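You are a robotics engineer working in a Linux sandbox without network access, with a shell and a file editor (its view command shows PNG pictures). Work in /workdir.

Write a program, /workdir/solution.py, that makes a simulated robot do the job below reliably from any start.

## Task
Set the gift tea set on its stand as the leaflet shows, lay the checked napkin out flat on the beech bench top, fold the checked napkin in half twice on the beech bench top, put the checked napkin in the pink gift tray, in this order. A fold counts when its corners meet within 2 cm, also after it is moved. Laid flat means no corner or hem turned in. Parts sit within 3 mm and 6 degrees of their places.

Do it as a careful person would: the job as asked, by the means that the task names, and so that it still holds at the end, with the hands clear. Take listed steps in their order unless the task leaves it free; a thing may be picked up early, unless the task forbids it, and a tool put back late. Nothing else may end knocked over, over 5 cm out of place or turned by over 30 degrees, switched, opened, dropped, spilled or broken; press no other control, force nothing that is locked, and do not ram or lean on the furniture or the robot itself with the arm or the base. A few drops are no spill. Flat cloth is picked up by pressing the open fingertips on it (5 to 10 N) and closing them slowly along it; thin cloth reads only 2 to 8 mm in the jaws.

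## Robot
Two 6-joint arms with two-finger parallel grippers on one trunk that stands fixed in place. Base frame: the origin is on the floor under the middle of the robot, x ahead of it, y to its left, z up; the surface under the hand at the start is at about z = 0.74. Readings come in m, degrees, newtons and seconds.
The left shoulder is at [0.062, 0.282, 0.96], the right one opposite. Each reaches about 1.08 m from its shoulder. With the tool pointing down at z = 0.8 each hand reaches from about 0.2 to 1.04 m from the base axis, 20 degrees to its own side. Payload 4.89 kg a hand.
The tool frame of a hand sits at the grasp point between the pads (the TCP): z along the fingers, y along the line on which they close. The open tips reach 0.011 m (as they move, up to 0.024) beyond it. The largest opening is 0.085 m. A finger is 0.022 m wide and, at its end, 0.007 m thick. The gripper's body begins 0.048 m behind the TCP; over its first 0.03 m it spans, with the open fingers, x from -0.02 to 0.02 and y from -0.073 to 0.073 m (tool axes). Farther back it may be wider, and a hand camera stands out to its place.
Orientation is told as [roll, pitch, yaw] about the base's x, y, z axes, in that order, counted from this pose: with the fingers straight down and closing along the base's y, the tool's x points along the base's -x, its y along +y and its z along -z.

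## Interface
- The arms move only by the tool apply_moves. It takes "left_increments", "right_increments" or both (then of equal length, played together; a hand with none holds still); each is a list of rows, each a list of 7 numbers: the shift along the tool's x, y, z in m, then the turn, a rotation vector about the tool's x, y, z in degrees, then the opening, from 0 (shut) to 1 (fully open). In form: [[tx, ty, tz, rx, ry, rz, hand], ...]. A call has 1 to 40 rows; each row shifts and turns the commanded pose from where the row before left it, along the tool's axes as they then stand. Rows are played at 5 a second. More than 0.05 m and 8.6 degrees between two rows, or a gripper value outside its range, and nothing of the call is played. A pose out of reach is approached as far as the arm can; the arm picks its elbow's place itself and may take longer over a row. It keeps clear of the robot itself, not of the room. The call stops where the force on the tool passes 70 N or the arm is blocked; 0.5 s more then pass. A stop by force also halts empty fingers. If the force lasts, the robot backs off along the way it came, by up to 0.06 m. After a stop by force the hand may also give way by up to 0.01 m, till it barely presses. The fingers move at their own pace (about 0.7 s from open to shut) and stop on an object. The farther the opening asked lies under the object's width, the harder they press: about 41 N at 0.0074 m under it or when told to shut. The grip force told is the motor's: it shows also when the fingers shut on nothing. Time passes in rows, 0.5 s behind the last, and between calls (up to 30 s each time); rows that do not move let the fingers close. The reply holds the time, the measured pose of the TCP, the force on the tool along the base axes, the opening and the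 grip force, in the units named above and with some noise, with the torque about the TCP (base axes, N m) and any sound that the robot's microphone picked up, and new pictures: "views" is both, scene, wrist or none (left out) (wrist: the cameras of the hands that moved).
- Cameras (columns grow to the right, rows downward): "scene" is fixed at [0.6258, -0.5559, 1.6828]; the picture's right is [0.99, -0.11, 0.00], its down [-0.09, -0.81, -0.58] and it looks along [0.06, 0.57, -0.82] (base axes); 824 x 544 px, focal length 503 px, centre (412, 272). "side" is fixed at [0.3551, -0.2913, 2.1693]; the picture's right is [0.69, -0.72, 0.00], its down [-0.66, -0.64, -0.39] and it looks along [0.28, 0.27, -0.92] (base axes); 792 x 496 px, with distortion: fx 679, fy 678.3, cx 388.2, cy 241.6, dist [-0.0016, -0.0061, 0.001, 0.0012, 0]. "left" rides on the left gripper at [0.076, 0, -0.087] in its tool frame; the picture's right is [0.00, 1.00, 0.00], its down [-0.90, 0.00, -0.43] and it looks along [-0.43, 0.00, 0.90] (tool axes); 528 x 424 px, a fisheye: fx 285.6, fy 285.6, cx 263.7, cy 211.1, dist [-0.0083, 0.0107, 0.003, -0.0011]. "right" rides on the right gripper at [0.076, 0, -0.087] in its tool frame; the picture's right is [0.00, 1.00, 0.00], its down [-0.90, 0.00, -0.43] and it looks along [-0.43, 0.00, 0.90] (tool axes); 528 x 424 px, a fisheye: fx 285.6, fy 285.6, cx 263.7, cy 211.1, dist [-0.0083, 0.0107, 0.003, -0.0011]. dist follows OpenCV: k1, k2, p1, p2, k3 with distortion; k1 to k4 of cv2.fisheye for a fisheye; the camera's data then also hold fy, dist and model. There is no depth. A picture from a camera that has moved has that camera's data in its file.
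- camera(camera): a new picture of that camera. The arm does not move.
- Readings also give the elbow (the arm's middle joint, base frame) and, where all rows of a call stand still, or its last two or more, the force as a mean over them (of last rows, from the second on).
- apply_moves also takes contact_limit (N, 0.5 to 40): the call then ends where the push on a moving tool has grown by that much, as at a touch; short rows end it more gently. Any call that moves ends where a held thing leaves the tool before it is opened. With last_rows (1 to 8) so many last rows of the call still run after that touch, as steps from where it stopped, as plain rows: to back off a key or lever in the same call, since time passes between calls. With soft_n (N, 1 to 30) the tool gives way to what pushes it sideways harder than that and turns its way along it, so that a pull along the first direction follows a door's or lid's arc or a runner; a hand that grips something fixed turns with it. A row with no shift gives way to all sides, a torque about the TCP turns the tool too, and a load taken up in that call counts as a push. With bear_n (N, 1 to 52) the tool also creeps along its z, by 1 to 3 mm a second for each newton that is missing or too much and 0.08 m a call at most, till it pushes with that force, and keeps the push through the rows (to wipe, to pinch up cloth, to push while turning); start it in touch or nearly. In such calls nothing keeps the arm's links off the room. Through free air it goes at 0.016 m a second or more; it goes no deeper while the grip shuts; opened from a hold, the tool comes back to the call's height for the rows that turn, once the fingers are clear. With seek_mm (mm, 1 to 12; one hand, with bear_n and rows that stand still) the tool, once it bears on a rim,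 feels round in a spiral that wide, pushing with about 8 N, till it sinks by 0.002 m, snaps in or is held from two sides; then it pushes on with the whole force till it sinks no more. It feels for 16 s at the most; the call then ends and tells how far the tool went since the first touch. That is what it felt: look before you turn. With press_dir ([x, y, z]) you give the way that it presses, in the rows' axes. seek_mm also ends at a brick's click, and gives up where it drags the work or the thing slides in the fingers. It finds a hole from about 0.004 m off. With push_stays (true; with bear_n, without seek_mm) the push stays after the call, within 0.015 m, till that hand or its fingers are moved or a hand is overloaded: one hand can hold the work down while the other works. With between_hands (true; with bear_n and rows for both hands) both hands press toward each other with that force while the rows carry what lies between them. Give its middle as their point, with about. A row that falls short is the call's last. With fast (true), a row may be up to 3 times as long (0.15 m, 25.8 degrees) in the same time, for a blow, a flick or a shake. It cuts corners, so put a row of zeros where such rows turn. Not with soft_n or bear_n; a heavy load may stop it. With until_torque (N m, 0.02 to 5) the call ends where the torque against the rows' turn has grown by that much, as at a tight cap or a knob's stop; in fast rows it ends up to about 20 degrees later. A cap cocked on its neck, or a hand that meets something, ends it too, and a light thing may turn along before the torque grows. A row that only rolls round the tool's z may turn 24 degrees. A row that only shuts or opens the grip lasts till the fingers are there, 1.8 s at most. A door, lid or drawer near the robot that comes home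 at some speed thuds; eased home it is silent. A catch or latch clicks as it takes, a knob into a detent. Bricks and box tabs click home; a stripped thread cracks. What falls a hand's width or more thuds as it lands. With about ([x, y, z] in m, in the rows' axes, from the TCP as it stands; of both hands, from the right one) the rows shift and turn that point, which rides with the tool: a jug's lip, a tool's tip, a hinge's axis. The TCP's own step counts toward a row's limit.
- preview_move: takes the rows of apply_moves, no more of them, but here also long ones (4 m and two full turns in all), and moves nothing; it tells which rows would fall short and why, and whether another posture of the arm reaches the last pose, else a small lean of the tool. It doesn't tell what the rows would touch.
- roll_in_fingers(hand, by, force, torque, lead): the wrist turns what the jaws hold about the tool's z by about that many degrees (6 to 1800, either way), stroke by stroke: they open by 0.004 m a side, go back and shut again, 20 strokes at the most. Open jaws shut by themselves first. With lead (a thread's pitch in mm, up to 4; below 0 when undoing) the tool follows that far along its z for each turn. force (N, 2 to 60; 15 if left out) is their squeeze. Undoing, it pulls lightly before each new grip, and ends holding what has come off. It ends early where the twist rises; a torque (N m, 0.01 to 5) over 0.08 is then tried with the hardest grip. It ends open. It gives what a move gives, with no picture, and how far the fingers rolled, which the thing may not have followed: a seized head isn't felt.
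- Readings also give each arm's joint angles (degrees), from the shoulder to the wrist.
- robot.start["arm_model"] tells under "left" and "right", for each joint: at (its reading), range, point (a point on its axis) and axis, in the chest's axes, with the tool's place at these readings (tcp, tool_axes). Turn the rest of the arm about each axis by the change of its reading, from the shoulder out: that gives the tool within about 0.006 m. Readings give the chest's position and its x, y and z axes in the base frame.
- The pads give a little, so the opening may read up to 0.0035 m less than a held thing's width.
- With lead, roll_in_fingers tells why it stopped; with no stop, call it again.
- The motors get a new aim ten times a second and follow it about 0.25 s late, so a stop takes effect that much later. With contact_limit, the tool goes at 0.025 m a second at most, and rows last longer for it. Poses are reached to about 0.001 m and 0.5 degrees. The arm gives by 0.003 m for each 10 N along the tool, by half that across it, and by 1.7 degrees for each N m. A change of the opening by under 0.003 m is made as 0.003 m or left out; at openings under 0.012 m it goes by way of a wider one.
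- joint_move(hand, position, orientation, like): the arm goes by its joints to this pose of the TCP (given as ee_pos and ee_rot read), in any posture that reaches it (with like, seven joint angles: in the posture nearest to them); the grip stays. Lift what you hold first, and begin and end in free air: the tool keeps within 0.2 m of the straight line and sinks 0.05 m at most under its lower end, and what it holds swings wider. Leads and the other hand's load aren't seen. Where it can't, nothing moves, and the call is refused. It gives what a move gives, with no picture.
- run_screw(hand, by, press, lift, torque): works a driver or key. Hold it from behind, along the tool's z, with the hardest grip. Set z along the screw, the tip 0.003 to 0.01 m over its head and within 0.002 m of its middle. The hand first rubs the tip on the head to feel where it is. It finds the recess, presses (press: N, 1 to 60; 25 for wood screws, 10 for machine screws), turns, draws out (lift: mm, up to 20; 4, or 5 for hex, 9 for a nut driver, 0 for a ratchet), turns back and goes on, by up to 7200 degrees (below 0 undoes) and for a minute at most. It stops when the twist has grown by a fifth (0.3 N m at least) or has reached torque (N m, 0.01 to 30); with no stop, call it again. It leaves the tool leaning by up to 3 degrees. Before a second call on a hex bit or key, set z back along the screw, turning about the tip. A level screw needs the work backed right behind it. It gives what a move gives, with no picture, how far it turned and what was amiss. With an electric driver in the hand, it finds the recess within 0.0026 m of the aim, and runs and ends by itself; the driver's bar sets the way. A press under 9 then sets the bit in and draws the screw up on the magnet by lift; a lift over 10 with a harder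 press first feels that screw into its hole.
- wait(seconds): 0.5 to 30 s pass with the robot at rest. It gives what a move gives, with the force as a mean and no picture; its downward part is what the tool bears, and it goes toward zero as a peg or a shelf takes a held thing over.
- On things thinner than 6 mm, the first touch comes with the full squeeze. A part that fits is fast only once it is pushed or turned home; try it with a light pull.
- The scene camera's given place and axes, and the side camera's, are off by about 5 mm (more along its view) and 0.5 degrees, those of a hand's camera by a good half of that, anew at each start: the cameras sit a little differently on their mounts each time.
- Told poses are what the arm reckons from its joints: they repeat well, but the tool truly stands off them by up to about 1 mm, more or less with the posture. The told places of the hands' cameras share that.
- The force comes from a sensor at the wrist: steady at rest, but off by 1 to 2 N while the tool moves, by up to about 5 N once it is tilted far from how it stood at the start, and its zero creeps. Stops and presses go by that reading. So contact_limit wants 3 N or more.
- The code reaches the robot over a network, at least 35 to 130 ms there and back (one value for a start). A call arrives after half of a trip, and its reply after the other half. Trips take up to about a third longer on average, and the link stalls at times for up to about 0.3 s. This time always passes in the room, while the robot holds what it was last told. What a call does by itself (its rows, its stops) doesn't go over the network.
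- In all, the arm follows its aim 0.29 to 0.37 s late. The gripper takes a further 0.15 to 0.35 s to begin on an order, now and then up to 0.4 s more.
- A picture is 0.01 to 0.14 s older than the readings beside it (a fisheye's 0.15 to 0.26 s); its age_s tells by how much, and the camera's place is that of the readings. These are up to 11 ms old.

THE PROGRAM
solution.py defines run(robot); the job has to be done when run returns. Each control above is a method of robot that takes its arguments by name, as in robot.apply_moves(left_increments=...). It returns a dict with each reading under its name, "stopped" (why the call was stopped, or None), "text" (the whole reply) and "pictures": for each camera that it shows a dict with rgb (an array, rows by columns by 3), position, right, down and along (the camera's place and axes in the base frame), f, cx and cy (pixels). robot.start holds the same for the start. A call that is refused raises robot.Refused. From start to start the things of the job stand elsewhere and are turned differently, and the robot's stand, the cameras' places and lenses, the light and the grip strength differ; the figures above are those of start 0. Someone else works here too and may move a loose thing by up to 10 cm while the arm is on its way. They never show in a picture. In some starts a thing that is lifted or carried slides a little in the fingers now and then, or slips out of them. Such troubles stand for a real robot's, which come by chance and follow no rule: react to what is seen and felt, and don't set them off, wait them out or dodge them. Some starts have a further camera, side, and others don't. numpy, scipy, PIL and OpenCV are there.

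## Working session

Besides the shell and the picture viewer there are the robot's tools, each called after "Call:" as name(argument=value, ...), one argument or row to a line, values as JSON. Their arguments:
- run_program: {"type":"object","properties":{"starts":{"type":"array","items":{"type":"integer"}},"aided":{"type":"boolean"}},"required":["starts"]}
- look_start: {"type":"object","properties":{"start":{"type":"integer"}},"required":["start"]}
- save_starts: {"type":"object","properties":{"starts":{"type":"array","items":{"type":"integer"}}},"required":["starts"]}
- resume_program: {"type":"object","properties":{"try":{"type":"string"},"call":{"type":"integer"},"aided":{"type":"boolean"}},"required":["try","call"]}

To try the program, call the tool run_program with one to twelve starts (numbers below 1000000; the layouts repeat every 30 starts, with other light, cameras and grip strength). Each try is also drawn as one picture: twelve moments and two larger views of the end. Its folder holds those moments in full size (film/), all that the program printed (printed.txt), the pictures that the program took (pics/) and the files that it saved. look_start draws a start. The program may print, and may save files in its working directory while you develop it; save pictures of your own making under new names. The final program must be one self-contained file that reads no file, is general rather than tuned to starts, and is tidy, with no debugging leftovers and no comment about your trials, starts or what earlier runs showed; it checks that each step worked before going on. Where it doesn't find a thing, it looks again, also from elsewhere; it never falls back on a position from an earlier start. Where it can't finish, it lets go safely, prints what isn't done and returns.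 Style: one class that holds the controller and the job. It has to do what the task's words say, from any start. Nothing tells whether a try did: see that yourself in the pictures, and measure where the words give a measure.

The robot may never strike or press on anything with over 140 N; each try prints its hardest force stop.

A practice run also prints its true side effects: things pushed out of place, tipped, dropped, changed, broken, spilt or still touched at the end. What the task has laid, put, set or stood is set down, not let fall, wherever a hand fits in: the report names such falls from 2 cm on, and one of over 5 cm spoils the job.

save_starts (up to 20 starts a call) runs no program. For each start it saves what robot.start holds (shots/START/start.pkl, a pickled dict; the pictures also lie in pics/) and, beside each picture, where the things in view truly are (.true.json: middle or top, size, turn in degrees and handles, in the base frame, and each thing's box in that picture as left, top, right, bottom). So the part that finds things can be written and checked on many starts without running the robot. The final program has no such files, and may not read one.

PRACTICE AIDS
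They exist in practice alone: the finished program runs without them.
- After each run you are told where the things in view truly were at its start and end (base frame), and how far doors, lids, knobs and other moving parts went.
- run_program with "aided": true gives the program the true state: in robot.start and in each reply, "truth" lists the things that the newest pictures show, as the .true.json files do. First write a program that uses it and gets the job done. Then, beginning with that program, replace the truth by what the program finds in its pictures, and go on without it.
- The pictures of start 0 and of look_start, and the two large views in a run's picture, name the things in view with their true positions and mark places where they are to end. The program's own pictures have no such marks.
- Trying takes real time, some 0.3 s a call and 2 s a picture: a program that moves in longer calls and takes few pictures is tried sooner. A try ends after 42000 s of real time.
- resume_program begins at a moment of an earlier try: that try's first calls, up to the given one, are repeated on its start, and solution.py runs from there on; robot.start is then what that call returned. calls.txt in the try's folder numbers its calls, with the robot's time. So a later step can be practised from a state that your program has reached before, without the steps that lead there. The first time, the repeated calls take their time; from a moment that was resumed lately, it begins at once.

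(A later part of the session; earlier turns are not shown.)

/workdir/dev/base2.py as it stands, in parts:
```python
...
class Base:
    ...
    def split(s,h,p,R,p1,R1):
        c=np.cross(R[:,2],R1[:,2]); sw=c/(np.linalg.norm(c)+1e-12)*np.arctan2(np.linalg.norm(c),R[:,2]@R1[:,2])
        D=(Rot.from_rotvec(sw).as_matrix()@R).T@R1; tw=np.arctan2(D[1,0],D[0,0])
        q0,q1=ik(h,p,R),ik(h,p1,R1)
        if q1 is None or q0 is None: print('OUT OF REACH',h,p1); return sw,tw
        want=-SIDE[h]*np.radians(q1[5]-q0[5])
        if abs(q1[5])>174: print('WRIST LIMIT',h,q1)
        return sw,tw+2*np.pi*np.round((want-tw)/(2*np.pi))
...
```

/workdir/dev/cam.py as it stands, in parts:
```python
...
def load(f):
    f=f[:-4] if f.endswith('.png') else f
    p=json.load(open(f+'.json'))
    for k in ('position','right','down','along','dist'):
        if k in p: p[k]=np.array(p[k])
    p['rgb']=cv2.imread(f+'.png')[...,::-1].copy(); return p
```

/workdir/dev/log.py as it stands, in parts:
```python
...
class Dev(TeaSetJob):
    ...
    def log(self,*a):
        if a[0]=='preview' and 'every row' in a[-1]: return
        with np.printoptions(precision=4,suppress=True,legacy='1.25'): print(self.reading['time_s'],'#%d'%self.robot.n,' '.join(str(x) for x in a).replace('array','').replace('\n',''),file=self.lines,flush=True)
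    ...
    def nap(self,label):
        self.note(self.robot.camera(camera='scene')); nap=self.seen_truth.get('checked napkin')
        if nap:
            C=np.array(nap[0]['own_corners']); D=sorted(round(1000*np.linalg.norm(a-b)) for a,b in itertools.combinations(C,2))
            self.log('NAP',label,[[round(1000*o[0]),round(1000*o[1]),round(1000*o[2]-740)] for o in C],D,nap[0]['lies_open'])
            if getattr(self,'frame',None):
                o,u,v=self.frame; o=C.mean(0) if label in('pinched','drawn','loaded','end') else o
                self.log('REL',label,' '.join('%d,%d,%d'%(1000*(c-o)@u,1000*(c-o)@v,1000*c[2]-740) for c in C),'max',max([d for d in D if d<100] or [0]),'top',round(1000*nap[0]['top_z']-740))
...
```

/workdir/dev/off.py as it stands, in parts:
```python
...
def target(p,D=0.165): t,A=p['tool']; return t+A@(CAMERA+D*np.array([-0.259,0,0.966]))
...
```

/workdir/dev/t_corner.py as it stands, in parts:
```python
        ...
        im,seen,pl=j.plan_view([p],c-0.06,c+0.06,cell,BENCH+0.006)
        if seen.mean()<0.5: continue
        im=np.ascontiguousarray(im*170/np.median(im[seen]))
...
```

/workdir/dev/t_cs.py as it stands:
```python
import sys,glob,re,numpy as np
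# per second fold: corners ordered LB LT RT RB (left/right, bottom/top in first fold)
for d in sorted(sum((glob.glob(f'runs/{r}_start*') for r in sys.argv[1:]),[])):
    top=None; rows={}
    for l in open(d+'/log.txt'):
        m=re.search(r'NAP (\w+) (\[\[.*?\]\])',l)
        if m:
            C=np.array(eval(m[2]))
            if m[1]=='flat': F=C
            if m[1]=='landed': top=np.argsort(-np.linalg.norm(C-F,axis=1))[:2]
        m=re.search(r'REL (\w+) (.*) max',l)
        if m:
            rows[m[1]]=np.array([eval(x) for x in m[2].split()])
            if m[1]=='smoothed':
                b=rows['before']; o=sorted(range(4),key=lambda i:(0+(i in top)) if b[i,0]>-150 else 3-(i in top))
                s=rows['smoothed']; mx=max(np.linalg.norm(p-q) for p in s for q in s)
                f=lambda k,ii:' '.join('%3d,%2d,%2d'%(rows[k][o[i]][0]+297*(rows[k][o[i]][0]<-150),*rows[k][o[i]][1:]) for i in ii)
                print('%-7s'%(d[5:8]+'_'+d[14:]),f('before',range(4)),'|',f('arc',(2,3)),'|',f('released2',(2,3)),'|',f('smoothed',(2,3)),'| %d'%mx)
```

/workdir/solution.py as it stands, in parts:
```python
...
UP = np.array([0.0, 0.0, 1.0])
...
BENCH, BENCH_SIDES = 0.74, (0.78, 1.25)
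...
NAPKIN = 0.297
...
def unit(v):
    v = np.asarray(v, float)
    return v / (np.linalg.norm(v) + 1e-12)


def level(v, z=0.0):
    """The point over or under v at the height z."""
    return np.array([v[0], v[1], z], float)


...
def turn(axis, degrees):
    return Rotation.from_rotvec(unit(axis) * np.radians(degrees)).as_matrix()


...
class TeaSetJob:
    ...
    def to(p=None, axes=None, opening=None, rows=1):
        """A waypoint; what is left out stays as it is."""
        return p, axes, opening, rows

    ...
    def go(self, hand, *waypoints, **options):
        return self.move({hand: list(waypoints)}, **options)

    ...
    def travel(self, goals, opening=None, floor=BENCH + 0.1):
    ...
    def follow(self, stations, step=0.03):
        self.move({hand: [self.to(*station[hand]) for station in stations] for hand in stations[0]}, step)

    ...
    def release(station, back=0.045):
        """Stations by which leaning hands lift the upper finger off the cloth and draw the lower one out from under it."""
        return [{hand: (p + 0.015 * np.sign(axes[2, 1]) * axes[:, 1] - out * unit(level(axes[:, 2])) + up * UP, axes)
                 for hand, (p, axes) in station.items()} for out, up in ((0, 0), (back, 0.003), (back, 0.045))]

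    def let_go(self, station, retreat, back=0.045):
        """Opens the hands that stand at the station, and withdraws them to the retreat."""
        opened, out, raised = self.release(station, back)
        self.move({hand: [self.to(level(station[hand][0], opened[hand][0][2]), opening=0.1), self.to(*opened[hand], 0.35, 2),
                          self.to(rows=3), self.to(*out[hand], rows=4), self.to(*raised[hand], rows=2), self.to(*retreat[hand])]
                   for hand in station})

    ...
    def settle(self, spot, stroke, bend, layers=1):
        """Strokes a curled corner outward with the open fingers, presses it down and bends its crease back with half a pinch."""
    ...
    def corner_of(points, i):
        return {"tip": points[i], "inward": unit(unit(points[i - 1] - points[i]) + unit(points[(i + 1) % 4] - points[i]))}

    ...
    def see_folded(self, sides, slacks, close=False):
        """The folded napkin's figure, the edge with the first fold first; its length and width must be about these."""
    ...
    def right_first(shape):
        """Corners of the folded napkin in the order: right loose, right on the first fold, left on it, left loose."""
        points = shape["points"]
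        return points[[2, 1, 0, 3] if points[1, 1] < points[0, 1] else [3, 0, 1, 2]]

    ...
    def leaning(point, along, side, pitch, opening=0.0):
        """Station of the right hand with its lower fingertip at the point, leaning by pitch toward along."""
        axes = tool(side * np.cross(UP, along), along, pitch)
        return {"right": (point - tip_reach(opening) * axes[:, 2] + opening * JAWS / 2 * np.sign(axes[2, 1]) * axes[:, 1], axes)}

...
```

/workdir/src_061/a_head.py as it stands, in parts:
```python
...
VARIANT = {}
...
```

```bash
cd /workdir && sed -i "s/if m\[1\]=='landed': top/if m[1] in('landed','released','settled'): top/; s/if m\[1\]=='smoothed':/if m[1]=='smoothed' and top is not None:/" dev/t_cs.py && python3 dev/t_cs.py 074 075 077 084
```

```text
074_61   -9, 3, 1  -6,10, 4  12, 6,-1  11, 2,-10 |  -5,11,12  -9, 1,17 |  -5, 9, 7  -8, 1,14 |  -5, 8, 6  -9, 0,13 | 12
074_63  -10, 7, 4  -4,24, 8  17, 5, 7  10, 9,-2 |  -8,12, 9 -13,11,14 |  -7,11, 5 -11,11,12 |  -8,10, 6 -11, 9,12 | 19
074_64   -1,17, 1  -7, 8, 1   8, 1, 2  15, 3, 0 |   2,19, 8 -25, 8,28 |   2,17, 7 -18, 7,13 |   3,15, 6 -17, 7,10 | 21
074_71   -1,11, 6  -7, 8,11  11,-4, 3  13, 2,-6 |   4,10, 5  -6,10,19 |   4, 8, 5  -3, 9,12 |   5, 8, 5  -2, 9,11 | 11
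074_77   -6, 7, 1 -11, 5, 6   5, 6,-9  12, 2,-2 |   1,19,15 -15, 7, 5 |   1,15,14 -16, 5, 4 |   1,14,15 -16, 4, 4 | 22
074_77   -9,14, 2  -7, 4, 6  14, 0,-4   7,12,-1 |  -9, 7,11  -4,20,15 |  -9, 4,11  -3,17, 8 |  -9, 4,11  -3,17, 8 | 17
074_78   -3,21, 1 -10, 2, 5   8, 5,10   9, 8,-1 |  -9, 6, 3 -15,10,19 |  -8, 4, 4 -13,10,16 |  -6, 3, 3 -11, 9,15 | 19
074_85  -12,12, 1 -10,13, 1   9, 6,-6   4,22,-8 | -11, 9,18 -17,21,29 |  -8, 9,17  -6,22,17 |  -7, 8,13  -5,21,13 | 17
074_86   -9,11, 1  -8, 5, 1  10, 1, 1   7,11,-3 |  -7, 2,15 -10,11,19 |  -6, 0, 8 -10, 9,13 |  -6, 0, 3  -9, 8,10 | 11
074_89   -4,12, 1  -9, 5, 1   8,-6, 0  12, 0,-2 |  -2, 6,12  -7,14,13 |  -2, 5,12  -7,10,11 |  -2, 5, 6  -7,10, 8 | 8
075_60   -9, 4, 7 -23,27,14   4, 9, 3  12,12,-1 |   0, 5, 5 -11, 6, 9 |   0, 3, 1 -11, 3, 6 |   0, 2, 2 -11, 3, 6 | 38
075_60    0, 6, 1  -7,19, 2  11,13,-3  13, 2, 4 |  -6,21,13 -10,10, 2 |  -2,19, 9 -11, 5, 2 |  -2,19, 8 -11, 5, 2 | 17
075_62   -4, 6, 1 -13,16, 2  12,-4,-2  12, 0,-2 |   0,10,15 -24,22,36 |   0, 6,13  -9, 9, 9 |   0, 5, 9  -7, 5, 8 | 16
075_65   -6, 3, 1 -10, 3, 7   8, 6, 3   6, 7, 2 |   0,15, 9 -18,18, 7 |   0,13, 8 -18,16, 6 |   0,12, 6 -18,12, 6 | 18
075_65   -9, 4, 2  -8,15,12   9,11,-6   9,19,-4 |  -9,35,12 -18,19, 3 |  -9,34,12 -18,19, 3 |  -8,33,12 -20,19, 3 | 30
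075_66   -9, 5, 1 -21,21,10  10, 3, 1  10, 7,-5 |  -7, 7,17 -13, 7,14 |  -7, 5,16 -14, 4,12 |  -7, 4,10 -14, 3, 8 | 17
075_67   -7, 5, 1 -14, 9,14  10, 6,-8  12, 7,-7 | -14, 4,22 -31, 9,29 | -11, 6,19 -20, 9,22 | -10, 6,18 -20, 9,22 | 24
075_67   -5, 2, 2 -17,22, 4  14,-6, 4  13, 7, 1 |   0,15,15 -14,18,13 |   1,13,15 -13,17,10 |   1,13,13 -10,12,11 | 20
075_68   -8, 5, 5  -6, 7, 5   8, 4, 7  11, 1,-7 |  -3,14, 7  -8, 6,20 |  -3, 9, 9  -6, 5,16 |  -2, 9,10  -5, 2,10 | 11
075_68   -8, 3, 1  -8, 5, 9   8, 4,-1  13, 6,-9 |   1,20, 1 -10, 4,18 |   4,11, 1  -5, 6,16 |   4, 9, 1  -6, 6,16 | 18
075_69   -4,27, 6 -10, 8, 1  10, 7, 9   8,14, 2 | -18, 9, 8 -14,14,16 | -16,11, 8 -12,17,15 | -15,10, 4  -9,15,13 | 19
075_69   -6, 6, 1 -11,13,11  11, 9,-5  12,11,-7 |  -7,10,17 -14, 9,21 |  -4, 8,15  -8, 7,16 |  -4, 7,14  -8, 6,14 | 13
075_72   -9, 8, 3  -6, 7, 9  12,10,-2   8, 4,-6 |  -6,16,14  -6, 8,16 |  -5,12,13  -5, 5,16 |  -9,14,10  -4, 5,12 | 11
075_73   -8,10, 1  -6,11, 1  11, 0, 2  10,-1,-3 |  -5,11, 2  -6, 5,11 |  -5, 6, 2  -6, 3, 8 |  -5, 4, 1  -6, 3, 6 | 8
075_73  -11, 3, 1 -10, 7, 2  12,10, 8   5, 8, 0 | -13,21, 3  -6, 4,15 | -13,20, 3  -6, 3,16 | -16,18, 3  -7, 2,11 | 20
075_74  -10, 6, 1 -12,10,13  14,15,-8  10,23,-4 | -10,22,29 -20,21,28 |   0,15,21  -9,19,18 |   0,14,19  -8,18,16 | 23
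075_74   -6, 5, 2  -9,14,13   8, 0, 7  17,10,-3 |  -6, 6, 3 -17,10,20 |  -6, 3, 3 -17,12,21 |  -7, 3, 2 -16,11,18 | 20
075_75   -6, 8, 4  -9, 4, 7  12, 6,-2  12, 4,-4 |  -8, 9,15  -9, 1,16 |  -5,10,13  -9, 4,14 |  -5, 4, 5  -8, 2, 8 | 9
075_75  -11, 5, 1 -10,13, 3  10, 8, 8   5,22, 0 |  -7, 9,13 -15,17,16 |  -8, 7,14 -15,14,12 |  -8, 5,11 -13,10,12 | 12
075_76  -12, 7, 1  -6, 7, 3  11, 6,-8  10,13,-9 |  -8, 9,15 -11, 7,15 |  -5, 7,11  -9, 7,13 |  -5, 4, 9 -10, 5,11 | 11
077_102 -10, 3, 1  -9,12, 8  12, 4,-4  11,19,-10 |  -4,34, 3 -10,14,16 |  -3,34, 2 -10,13,15 |  -2,22,17 -15,15,27 | 29
077_110 -11, 7, 1  -9,10,10  12, 0, 9   1,15, 4 |  -4,36, 8  -3,21,11 |  -1,36, 7  -4,20, 4 |   0,35, 4  -2,17, 4 | 30
077_111  -9, 7, 1  -3, 6, 6  11, 0, 1   7, 8,-7 |  -3,11, 6 -11, 8,21 |  -3,10, 6  -5, 8,13 |  -3,10, 5  -5, 8,13 | 13
077_117  -7, 4, 1  -8, 8, 9  14,-2, 1   8, 5, 0 |  -4, 9,11  -8, 7, 9 |  -5, 7, 9  -9, 5, 8 |  -6, 7, 9 -10, 5, 7 | 9
077_90  -13, 3, 1  -5, 5, 6   9,12, 4   6,10,-6 | -13,11,16 -13, 6,26 |  -7,10,11  -9, 8,21 |  -7, 9,12  -6, 6,17 | 18
077_92   -9, 2, 1  -7, 5, 8   8,-2, 4   4, 7,-4 |  -3, 5, 6  -7,12,17 |  -3, 3, 7  -4,11,11 |  -2, 3, 5  -4,10, 9 | 12
077_95   -4, 9, 1  -6, 6, 1  12,-2,-6  14,12,-13 |  -2,14, 7 -10,15,17 |  -3,11, 7  -6,16,14 |  -4, 8, 7  -7,16,13 | 14
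077_96  -15,12, 2 -11,11, 8   7, 8, 1   6,21,-9 |  -6, 5,11 -15,23,26 |  -5, 4,13 -15,25,25 |  -4, 4,10 -16,26,24 | 28
077_99   -8, 6, 5  -7,12, 4  11, 4,-7  10, 6,-8 | -20,14,23 -23,11,27 | -14,11,20 -17,11,21 | -14,12,20 -17,11,20 | 22
084_123 -11,18, 1 -12,10, 9  12, 9,-5   4,30,-5 |  -9,18,16  -9,25,16 | -11,19,18  -7,25,14 |  -8,16,16  -9,23,14 | 16
084_127  -8, 5, 1  -5, 8, 3   8, 7, 3   9, 9, 0 | -10, 8,17 -19, 8,22 |  -7, 5,15 -15, 6,14 |  -5, 5,13 -14, 7,13 | 14
084_128 -11, 3, 1  -8, 9, 6  10, 0, 5   4,12,-8 |  -1,10,10  -5,14,16 |  -1, 9,11  -4,13,13 |   0, 8, 4  -3,13, 9 | 15
084_130  -6, 6, 6  -4, 9, 8  12, 1,-4  11, 0,-9 |  -7,12,12  -8, 8,18 |  -6, 9,11  -4, 5,13 |  -8,12, 9  -4, 4, 9 | 11
084_134  -4, 5, 1  -7, 2, 1  14,-4,-7  23,11,-23 |  -3,12,10  -8,14,21 |  -3,12,10  -7,12,20 |  -3, 9,10  -3,14,12 | 14
084_135 -11, 7, 1  -8, 6, 2   7, 0, 4   9, 2,-5 |   3,15, 3  -2,10,15 |   4, 6, 4   0, 5, 8 |   3, 7, 4   0, 4, 6 | 15
084_136  -4, 7, 2 -26,32,14  10,17,-2   7,12,-5 |  -4,17, 7 -11, 7, 5 |  -5,11, 6 -12, 2, 6 |  -5,10, 5 -12, 2, 5 | 39
084_137  -8, 5, 1  -6, 6,10   8, 9,-4   5,15,-7 |  -9,33,13 -10,20,12 | -10,33,14  -9,15, 8 |  -8,33,11 -11, 9, 5 | 28
084_139 -11, 4, 4  -6, 7, 6   8, 0,-7   8, 2,-7 |   0,11,13  -2, 7,18 |   2, 4, 7   1, 4, 8 |   2, 4, 6   0, 4, 7 | 15
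084_140  -7, 8, 4  -4,11, 7  10, 1, 3   8, 5, 3 |  -3,11, 3  -7, 9, 7 |  -2,10, 2  -6, 4, 8 |  -2, 4, 2  -7, 3, 6 | 7
084_144 -12, 5, 2  -7, 5, 6  10, 8, 5   7, 9,-8 |  -8,11, 3 -13, 8,21 |  -8, 6, 3  -8, 6,13 |  -7, 5, 3  -7, 6,11 | 10
```

```bash
cd /workdir && grep -E " (area|pair|draw|second|fetch|gap|TROUBLE|close|folded|preview) " runs/084_start124/log.txt | grep -v -E "NAP|shot" | sed -E 's/\(\(?\[|\]\)+//g; s/([0-9]\.[0-9]{3})[0-9]+/\1/g; s/close \[\[.*\]\]/close/; s/,? +0\.742 ?//g' | cut -c1-135 | awk '$3!="preview" || last!="preview" {print} {last=$3}' | head -120
```

```text
66.4 #31 TROUBLE Trouble('the pot has moved')
670.3 #475 area 0.304 0.068, 0.005, 0.055, 0.003, 0.092, 0.152, 0.240, 0.242, 0.181
674.1 #477 draw [0.802 0.049] 0.087 True 90
697.5 #491 second -0.146 [0.591  0.025] 0.086
716.8 #499 TROUBLE Trouble('a pinch came up empty')
732.8 #514 area 0.381 0.036, 0.023, 0.005, 0.002 , 0.105, 0.337, 0.182, 0.115, 0.225
732.8 #515 pair 0.542 [ 0.709, -0.048, 0.23),  0.517, -0.248, -0.17)]
766.2 #541 gap 0.254 [-0.15  0.3   1.05  1.05  2.55] (90, 30, 45, 45, 0) {'left': -1.0, 'right': 1.0}
785.5 #552 area 0.939 0.007, 0.003, 0.008, 0.02  , 0.002, 0.286, 0.288, 0.293, 0.295
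822.8 #578 close [0.008 0.002 0.009 0.019] [0.288 0.289 0.297 0.295]
846.8 #598 close [0.008 0.002 0.009 0.018] [0.288 0.289 0.298  0.295 ]
850.5 #603 pair 1.329 [0.457, 0.061 , 0.17),  0.451, -0.223, 0.31)]
881.9 #623 gap 0.238 [0.  0.6 1.9] (90, 30, 45, 45, 0.048) {'left': 1.0, 'right': -1.0}
901.2 #634 area 0.948 0.016, 0.008, 0.021, 0.007, 0.001, 0.297, 0.295, 0.290, 0.290
956.9 #672 close [0.013 0.007 0.016 0.010] [0.298 0.294 0.291 0.29  ]
993.2 #699 close [0.016 0.007 0.016 0.010] [0.296 0.297 0.294 0.293 ]
1030.5 #726 close [0.016 0.007 0.018 0.010] [0.297 0.296 0.295 0.293]
1037.1 #734 pair -1.297 [0.535, 0.005, -0.84),  0.531, -0.273, -0.11)]
1060.3 #754 gap 0.238 [0.35 0.15 3.65] (90, 30, 45, 45, 0.048) {'left': 1.0, 'right': -1.0}
1079.4 #765 area 0.952 0.008, 0.014, 0.005, 0.023 , 0.005, 0.296, 0.292, 0.292, 0.295
1140.5 #805 close [0.007 0.012 0.012 0.014] [0.295 0.293 0.295 0.294]
1168.3 #828 close [0.008 0.015 0.012 0.014] [0.296 0.294 0.294 0.294]
1196.3 #851 close [0.008 0.017 0.012 0.014] [0.296 0.294 0.294 0.294]
1224.3 #874 close [0.008  0.020 0.011 0.014] [0.297 0.294 0.293 0.293]
1226.5 #879 pair 0.323 [0.506, 0.071 , 0.06), 0.781, 0.045, -0.13)]
1248.4 #890 TROUBLE Trouble('a move was stopped: stopped in row 14 (left hand): the held thing left the tool; the commanded pose is now
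1265.0 #903 area 0.293 0.043, 0.000, 0.121, 0.016, 0.086, 0.094, 0.270, 0.270, 0.252 
1265.0 #903 draw [ 0.615 -0.203] 0.339 False 90
1294.1 #917 second -1.893 [ 0.633 -0.062] -0.743
1335.1 #954 gap 0.254 [-0.05 -0.05  0.05  0.5   0.55  0.3   0.65  0.4   1.55] (90, 30, 45, 45, 0.048) {'left': 1.0, 'right': 1.0}
1357.0 #968 area 0.657 0.010, 0.021, 0.007, 0.004, 0.005, 0.286, 0.220, 0.300, 0.191
1357.0 #969 pair 0.756 [0.763, 0.046, -0.03),  0.779, -0.245, 0.22)]
1392.3 #995 gap 0.254 [ 0.    0.55  0.1  -0.1   2.45] (90, 30, 45, 45, 0) {'left': -1.0, 'right': 1.0}
1411.7 #1006 area 0.672 0.011, 0.018, 0.015 , 0.003, 0.007, 0.281, 0.224, 0.302, 0.199
1411.7 #1007 pair -0.425 [0.736 , 0.040, 0.1),  0.732, -0.248, -0.07)]
1445.8 #1033 gap 0.254 [-0.25  0.    0.65  1.3   2.6 ] (90, 30, 45, 45, 0) {'left': -1.0, 'right': 1.0}
1464.3 #1044 area 0.67 0.010, 0.016, 0.019, 0.008, 0.009, 0.277, 0.224, 0.309, 0.202
1464.3 #1045 pair -0.101 [0.545, 0.045, 0.1),  0.542 , -0.223, -0.81)]
1497.6 #1068 gap 0.246 [0.   0.6  0.55 1.95] (90, 30, 45, 45, 0.048) {'left': 1.0, 'right': -1.0}
1516.8 #1079 area 0.951 0.004, 0.017, 0.007, 0.017, 0.001, 0.293, 0.296, 0.293, 0.289
1568.2 #1114 close [0.010 0.015 0.009 0.012] [0.294 0.294 0.295 0.294]
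1596.5 #1136 close [0.010 0.015 0.008 0.012] [0.295 0.294 0.295 0.294]
1625.5 #1158 close [0.010 0.017 0.008 0.012] [0.294 0.294 0.295 0.294]
1653.7 #1180 close [0.010 0.021 0.008 0.010] [0.296 0.295 0.294 0.294]
1668.5 #1189 pair 0.337 [0.770, 0.034, -0.13),  0.792, -0.240, 0.01)]
1703.9 #1218 gap 0.262 [ 0.35  0.75 -0.25  1.4   1.25  3.5 ] (90, 30, 45, 45, 0) {'left': -1.0, 'right': 1.0}
1723.2 #1229 area 0.944 0.005, 0.012, 0.007, 0.021, 0.001, 0.291, 0.296, 0.291, 0.289
1760.1 #1255 close [0.009  0.017 0.008 0.020] [0.296 0.296 0.292  0.291]
1797.1 #1282 close [0.009 0.016 0.009 0.020] [0.295 0.296 0.292 0.292]
1801.0 #1287 pair -0.254 [0.464, 0.005, -0.17),  0.473, -0.277, 0.12)]
1839.0 #1316 gap 0.262 [ 0.3  -0.2   0.2   0.4   1.05  4.4 ] (90, 30, 45, 45, 0.048) {'left': 1.0, 'right': -1.0}
1858.4 #1327 area 0.941 0.009, 0.015, 0.006, 0.013, 0.006, 0.294, 0.289, 0.292, 0.290
1912.7 #1365 close [0.008 0.019 0.011 0.011] [0.297 0.291  0.292 0.291]
1955.2 #1394 close [0.008 0.021 0.010 0.011 ] [0.299 0.292 0.29   0.291]
1957.3 #1399 pair 0.689 [0.754, 0.013, -0.06),  0.744, -0.257, 0.07)]
1992.3 #1425 gap 0.254 [ 0.   -0.25  0.55  0.95  2.35] (90, 30, 45, 45, 0) {'left': -1.0, 'right': 1.0}
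2010.8 #1436 area 0.935 0.008, 0.016, 0.005, 0.019 , 0.001, 0.295, 0.291, 0.291, 0.285
2077.1 #1478 close [0.008 0.016 0.009 0.018] [0.295 0.291 0.292 0.291]
2125.6 #1512 close [0.008 0.017 0.008 0.012] [0.296 0.290 0.294 0.293]
2167.5 #1541 close [0.008 0.019  0.008 0.011 ] [0.297 0.290 0.292 0.294]
2169.8 #1546 pair 0.260 [0.464, 0.082, -0.03), 0.747, 0.059, 0.12)]
2209.1 #1572 gap 0.254 [0.   0.15 0.15 1.1  3.95] (90, 30, 45, 45, 0.048) {'left': 1.0, 'right': 1.0}
2228.2 #1583 area 0.935 0.008, 0.015, 0.007, 0.029, 0.001, 0.290, 0.294, 0.290, 0.292
2280.7 #1618 close [0.015 0.020 0.006 0.017] [0.297 0.293 0.294 0.292]
2318.0 #1645 close [0.015 0.017 0.007 0.015] [0.296 0.293 0.294 0.293]
2357.4 #1672 close [0.011 0.02   0.006 0.012] [0.295 0.295 0.291 0.292]
2359.6 #1676 draw [ 0.531 -0.283] 0.043 True 90
2378.5 #1690 second -1.776 [ 0.674 -0.001] -0.958
2414.7 #1721 gap 0.27 [ 0.3   0.1   0.2   0.15  0.05 -0.55  0.45] (90, 30, 45, 45, 0.048) {'left': 1.0, 'right': 1.0}
2436.6 #1735 area 0.575 0.077 , 0.011, 0.004, 0.008, 0.116, 0.355, 0.260, 0.296, 0.171
2436.6 #1736 pair 0.653 [0.677, 0.111, -0.02),  0.560, -0.144 , 0.04)]
2470.5 #1762 gap 0.254 [-0.9   0.   -0.15  0.05  1.6 ] (90, 30, 45, 45, 0.048) {'left': 1.0, 'right': -1.0}
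2490.0 #1773 area 0.941 0.006, 0.016, 0.007 , 0.021 , 0.001, 0.292, 0.290, 0.292, 0.292
2546.6 #1811 close [0.008 0.020 0.006 0.009 ] [0.293  0.293 0.292 0.293]
2585.6 #1838 close [0.008 0.020 0.006 0.008] [0.292 0.294 0.293  0.292]
2587.8 #1842 draw [ 0.470 -0.230] 0.048 True 90
2608.0 #1856 second -1.791 [ 0.452 -0.014] -0.808
2632.9 #1875 gap 0.225 [0.   1.1  4.15] (90, 30, 45, 45, 0.048) {'left': 1.0, 'right': 1.0}
2652.8 #1886 area 0.869 0.021, 0.017 , 0.011, 0.001, 0.004, 0.283, 0.305, 0.275, 0.261
2652.8 #1887 pair -0.350 [0.506, 0.035, -0.02),  0.540, -0.245, 0.01)]
2683.5 #1910 gap 0.246 [-0.45  0.75  0.25  2.  ] (90, 30, 45, 45, 0.048) {'left': 1.0, 'right': -1.0}
2702.8 #1921 area 0.939 0.011, 0.019, 0.005, 0.023, 0.002, 0.289, 0.291, 0.294, 0.294
2765.1 #1961 close [0.010 0.016  0.004 0.018] [0.291  0.292 0.292 0.293]
2802.1 #1988 close [0.012 0.016 0.004 0.022] [0.293 0.290 0.293 0.297]
2805.8 #1993 pair 0.734 [ 0.524, -0.002, -0.16),  0.518, -0.278 , 0.14)]
2835.6 #2016 gap 0.246 [-0.05  0.45  0.    2.8 ] (90, 30, 45, 45, 0.048) {'left': 1.0, 'right': -1.0}
```

```bash
cd /workdir && grep -E "NAP close" runs/084_start124/log.txt | sed -E 's/\]\] \[.*\] / /' | head -16; OMP_NUM_THREADS=1 python3 - <<'EOF'
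import sys
sys.argv=['x']; 
s=open('/workdir/dev/t_corner.py').read().replace("if seen.mean()<0.5: continue","if seen.mean()<0.8 or s['by'][1]!='see_closely' or np.linalg.norm(target(p,0.22)[:2]-c[:2])>0.08: continue")
sys.argv=['x']+['084_start124:550:880:%d'%k for k in range(4)]
exec(s.replace('N=6','N=9').replace('0.06','0.04'))
EOF
```

```text
822.8 #579 NAP close [[454, 59, 7], [448, -224, 1], [730, -238, 1], [732, 38, 1 0.97
846.8 #599 NAP close [[458, 63, 7], [451, -220, 1], [733, -235, 1], [736, 42, 1 0.97
956.9 #673 NAP close [[790, 32, 1], [783, -242, 6], [504, -251, 4], [510, 31, 3 0.98
993.2 #700 NAP close [[801, 22, 1], [794, -255, 6], [516, -263, 4], [522, 17, 6 0.98
1030.5 #727 NAP close [[812, 10, 1], [808, -265, 3], [529, -278, 4], [533, 3, 5 0.98
1140.5 #806 NAP close [[512, 73, 4], [490, -206, 1], [769, -233, 3], [793, 42, 1 0.99
1168.3 #829 NAP close [[512, 73, 4], [493, -205, 3], [769, -233, 3], [792, 41, 1 0.99
1196.3 #852 NAP close [[512, 72, 4], [492, -204, 1], [769, -233, 3], [792, 41, 1 0.99
1224.3 #875 NAP close [[507, 68, 4], [492, -207, 1], [767, -236, 3], [786, 38, 1 0.99
1568.2 #1115 NAP close [[519, -277, 10], [799, -241, 1], [774, 33, 1], [497, 2, 8 0.98
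1596.5 #1137 NAP close [[520, -277, 10], [799, -241, 1], [774, 33, 1], [497, 1, 1 0.98
1625.5 #1159 NAP close [[520, -277, 10], [799, -241, 1], [774, 33, 1], [500, 1, 1 0.98
1653.7 #1181 NAP close [[517, -275, 9], [798, -241, 1], [774, 34, 1], [500, 2, 1 0.98
1760.1 #1256 NAP close [[477, -275, 10], [751, -248, 1], [746, 26, 1], [468, 4, 10 0.98
1797.1 #1283 NAP close [[479, -277, 10], [752, -248, 1], [746, 26, 1], [469, 4, 10 0.98
1912.7 #1366 NAP close [[763, -248, 1], [488, -228, 4], [489, 47, 5], [776, 28, 2 0.98
```

View /workdir/v/e.png

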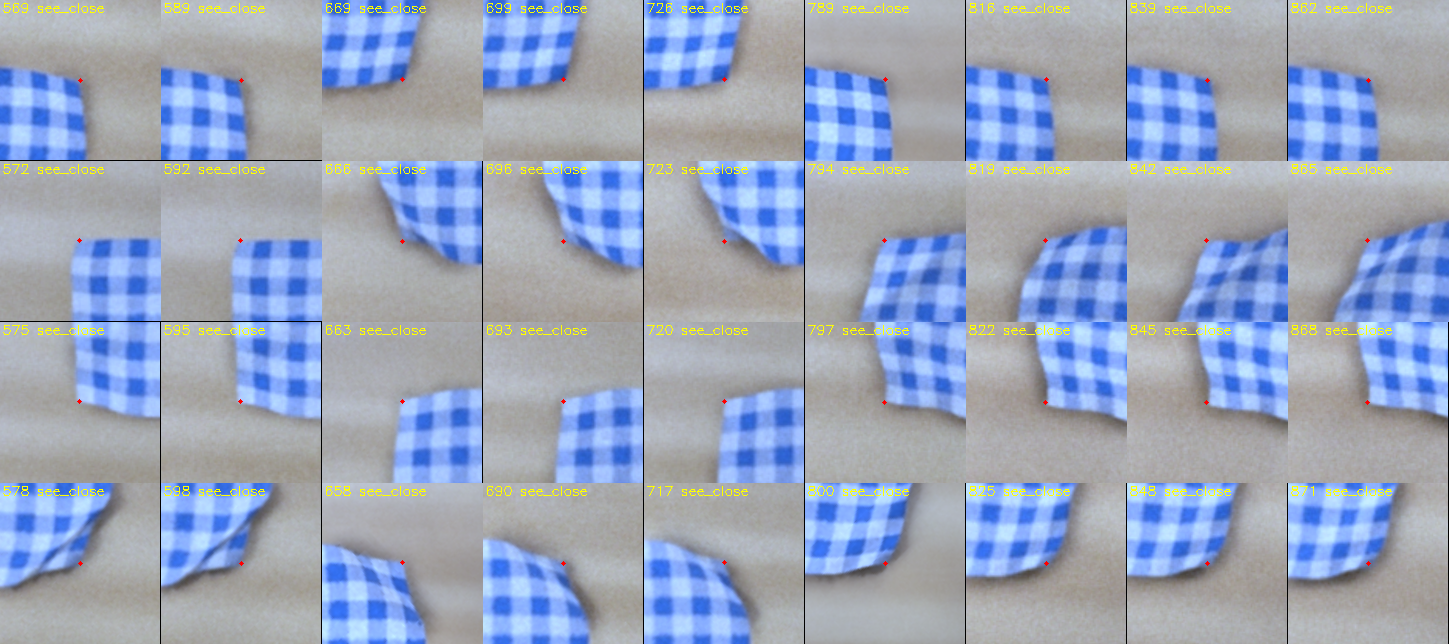

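```bash
cd /workdir && cat dev/state.py; grep -h "edge grip" runs/084_*/log.txt | awk '{print $5}' | tr '\n' ' '; grep -E "turning" runs/077_start102/log.txt runs/075_start65/log.txt runs/077_start110/log.txt runs/084_start137/log.txt runs/084_start136/log.txt
cat > dev/m15.py <<'EOF'
def main(j):
    t=j.reading.get('time_s') or 0
    if 'left_ee_pos' not in j.reading: j.reading=j.robot.wait(seconds=0.5); t=j.reading['time_s']
    key=min(STATES,key=lambda k:abs(k-t)); j.__dict__.update(pickle.loads(base64.b64decode(STATES[key]))); j.tag='cloth'; j.leniency=0.003
    V=VARIANT; length=j.length; edge=j.right_edge-0.011
    points=j.right_first(j.see_folded((length-0.025,NAPKIN/2),(0.04,0.02),close=True))
    along=unit(points[2:].sum(0)-points[:2].sum(0)); across=unit(points[2]-points[3])
    far_end=points[3]+V.get('share',0.45)*(points[2]-points[3]); on_bench=(far_end[1]-edge+0.004)/along[1]
    j.frame=(points[3],unit(points[3]-points[0]),across); j.nap('before')
    grip,depth=level(far_end-on_bench*along,BENCH+0.002),length-on_bench
    chord=(far_end-grip)@along-depth-0.007
    path=[(chord*(1-np.cos(t))/2,0.011*(1-np.cos(t))/2+V.get('high',0.42)*chord*np.sin(t),np.interp(t,(0.3,2.7),(0,1)),t) for t in np.radians(np.linspace(0,180,13)[1:])]
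    first,final,side=-72,50,1
    scoop=[j.leaning(grip-out*along+z*UP,along,side,first,o) for out,z,o in ((0.06,0.1,0.8),(0.06,-0.042,0.8),(0,-0.042,0.8),(0,-0.012,0.8),(0,-0.002,0.4),(0,0,0))]
    stations=[]
    for way,z,share,t in path:
        point=grip+way*along+z*UP-across*V.get('over',0)*np.interp(t,(0.5,1.5,2.85,np.pi),(0,1,1,0))
        p,axes=j.leaning(point,along,side,first+share*(final-first))['right']
        R=turn(np.cross(UP,across),V.get('roll',0)*np.interp(t,(1.2,2.2,2.85,np.pi),(0,1,1,0)))
        stations.append({'right':(point+R@(p-point),R@axes)})
    j.travel(scoop[0],0.8); j.follow(scoop[1:3],0.015)
    j.go("right",*(j.to(*s["right"],o,4) for s,o in zip(scoop[3:],(0.8,0.4,0))),j.to(rows=3)); j.nap('gripped')
    if V.get('trace'):
        for a,b in ((0,3),(3,6),(6,8),(8,9),(9,10),(10,11),(11,12)): j.follow(stations[a:b],0.02); j.nap('s%d'%b)
    else: j.follow(stations,0.02); j.nap('arc')
    j.let_go(stations[-1],j.release(stations[-1])[-1]); j.nap('released2'); j.napkin=far_end-NAPKIN/4*along
    j.settle(j.corner_of(j.right_first(j.see_folded(NAPKIN/2,0.03)),3),0.0,0.0); j.nap('smoothed')
    for l in open('log.txt'):
        if 'REL' in l or 'folded' in l: print(l.split(' ',2)[2].strip()[:95])
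EOF
cat > mk15.sh <<'EOF'
cat src/[a-y]_*.py dev/log.py dev/${2:-m15}.py > solution.py
python3 - "$1" >> solution.py <<'PY'
import sys,pickle,base64,re
S={}
for run,call in eval(open('dev/moments.txt').read()):
    t=[float(l.split()[1]) for l in open(f'runs/{run}/calls.txt') if l.split()[0]==str(call)][0]
    S[t]=base64.b64encode(pickle.load(open(f'runs/{run}/states.pkl','rb'))[call]).decode()
print('STATE=None\nSTATES=%r\nVARIANT=dict(%s)'%(S,sys.argv[1]))
PY
python3 -m py_compile solution.py
EOF
sed -n 660,670p runs/084_start137/calls.txt; sed -n 481,486p runs/077_start110/calls.txt
```

```text
import sys,os,pickle,base64
if len(sys.argv)<3: print('STATE=None'); sys.exit()
run,n=sys.argv[1],int(sys.argv[2])
f=f'/workdir/runs/{run}/states.pkl'
if os.path.exists(f): st=pickle.loads(pickle.load(open(f,'rb'))[n])
else:
    exec(open('/workdir/dev/off.py').read())
    j,P=shots(run); j.balance_colours(P[:4]); [j.calibrate([p for p in P[:4] if p['hand']==h]) for h in SIDE]; j.read_bench(P[:4])
    j.slide_tray=lambda m,y: setattr(j,'tray',(m,y)); j.make_room(); j.tag='cloth'; j.napkin=np.array([j.front+0.2,j.lane,BENCH])
    st={a:v for a,v in j.__dict__.items() if a not in('robot','reading','slide_tray')}
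print('STATE=%r'%base64.b64encode(pickle.dumps((n,st))).decode())
0.002 0.0032 0.0019 0.0031 0.0019 0.0036 0.0019 0.0029 0.0023 0.0037 0.002 0.0032 0.002 0.0029 0.002 0.0032 0.0025 0.0032 0.0025 0.0035 0.0023 0.003 runs/077_start102/log.txt:1644.8 #756 turning -72 50 1
runs/077_start102/log.txt:1731.4 #797 turning -72 43 1
runs/075_start65/log.txt:584.5 #291 turning -72 50 1
runs/075_start65/log.txt:669.1 #332 turning -72 43 1
runs/075_start65/log.txt:1044.5 #510 turning -72 50 1
runs/075_start65/log.txt:1127.5 #551 turning -72 43 1
runs/077_start110/log.txt:1062.2 #491 turning -72 50 1
runs/077_start110/log.txt:1149.2 #532 turning -72 43 1
runs/084_start137/log.txt:908.9 #677 turning -72 50 1
runs/084_start137/log.txt:1001.6 #740 turning -72 43 1
runs/084_start136/log.txt:748.0 #559 turning -72 50 1
runs/084_start136/log.txt:845.1 #622 turning -72 43 1
660 885.5 s preview_move
661 889.6 s apply_moves
662 889.7 s preview_move
663 891.0 s apply_moves
664 897.9 s apply_moves
665 898.0 s preview_move
666 899.5 s apply_moves
667 899.7 s preview_move
668 902.8 s apply_moves
669 902.9 s camera
670 903.1 s preview_move
481 1044.2 s apply_moves
482 1051.6 s apply_moves
483 1053.1 s apply_moves
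484 1056.2 s apply_moves
485 1056.3 s camera
486 1059.2 s apply_moves
```

```bash
cd /workdir; ls; ls dev | head -80; cat mk.sh mk15.sh; wc -l src/*.py
```

```text
__pycache__
dev
final.py
lg.sh
mk.sh
mk15.sh
mont.py
pics
runs
shots
solution.py
src
src_061
src_067
src_068
src_073
src_074
src_075
src_077
src_084
start0
truth.py
v
L30.pkl
base.py
base2.py
cam.py
e1.py
e10.py
e11.py
e2.py
e3.py
e4.py
e5.py
e6.py
e7.py
e8.py
e9.py
ed.py
f_cloth_arcfold.txt
f_cloth_ridge.txt
fk.py
g_fold_ridge.txt
g_fold_strip.txt
g_fold_wipe.txt
intray.pkl
kin.py
ll.py
log.py
m1.py
m10.py
m11.py
m12.py
m13.py
m14.py
m15.py
m2.py
m3.py
m4.py
m5.py
m6.py
m7.py
m8.py
m9.py
nl.sh
off.py
rl.sh
rm.py
rm.sh
sim.py
state.py
strip.py
t_100.py
t_70.py
t_79.py
t_97.py
t_after.py
t_aim.py
t_bias.py
t_c.py
t_cal.py
t_camoff.py
t_close.py
t_col.py
t_cor.py
t_cor2.py
t_corner.py
t_cs.py
t_dry.py
t_edge.py
t_edge10.py
t_edge11.py
t_edge2.py
t_edge3.py
t_edge9.py
t_ex.py
t_f1.py
t_f2.py
t_f65.py
t_fetch.py
t_fing.py
t_first.py
t_fit0.py
cat src/[a-y]_*.py dev/log.py dev/$1.py > solution.py
python3 dev/state.py $2 $3 >> solution.py
python3 -m py_compile solution.py
cat src/[a-y]_*.py dev/log.py dev/${2:-m15}.py > solution.py
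python3 - "$1" >> solution.py <<'PY'
import sys,pickle,base64,re
S={}
for run,call in eval(open('dev/moments.txt').read()):
    t=[float(l.split()[1]) for l in open(f'runs/{run}/calls.txt') if l.split()[0]==str(call)][0]
    S[t]=base64.b64encode(pickle.load(open(f'runs/{run}/states.pkl','rb'))[call]).decode()
print('STATE=None\nSTATES=%r\nVARIANT=dict(%s)'%(S,sys.argv[1]))
PY
python3 -m py_compile solution.py
   235 src/a_head.py
   178 src/a_model.py
   282 src/b_motion.py
   152 src/c_scene.py
   381 src/d_tea.py
    74 src/e_tray.py
   462 src/f_cloth.py
   206 src/g_fold.py
    51 src/h_job.py
  2021 total
```

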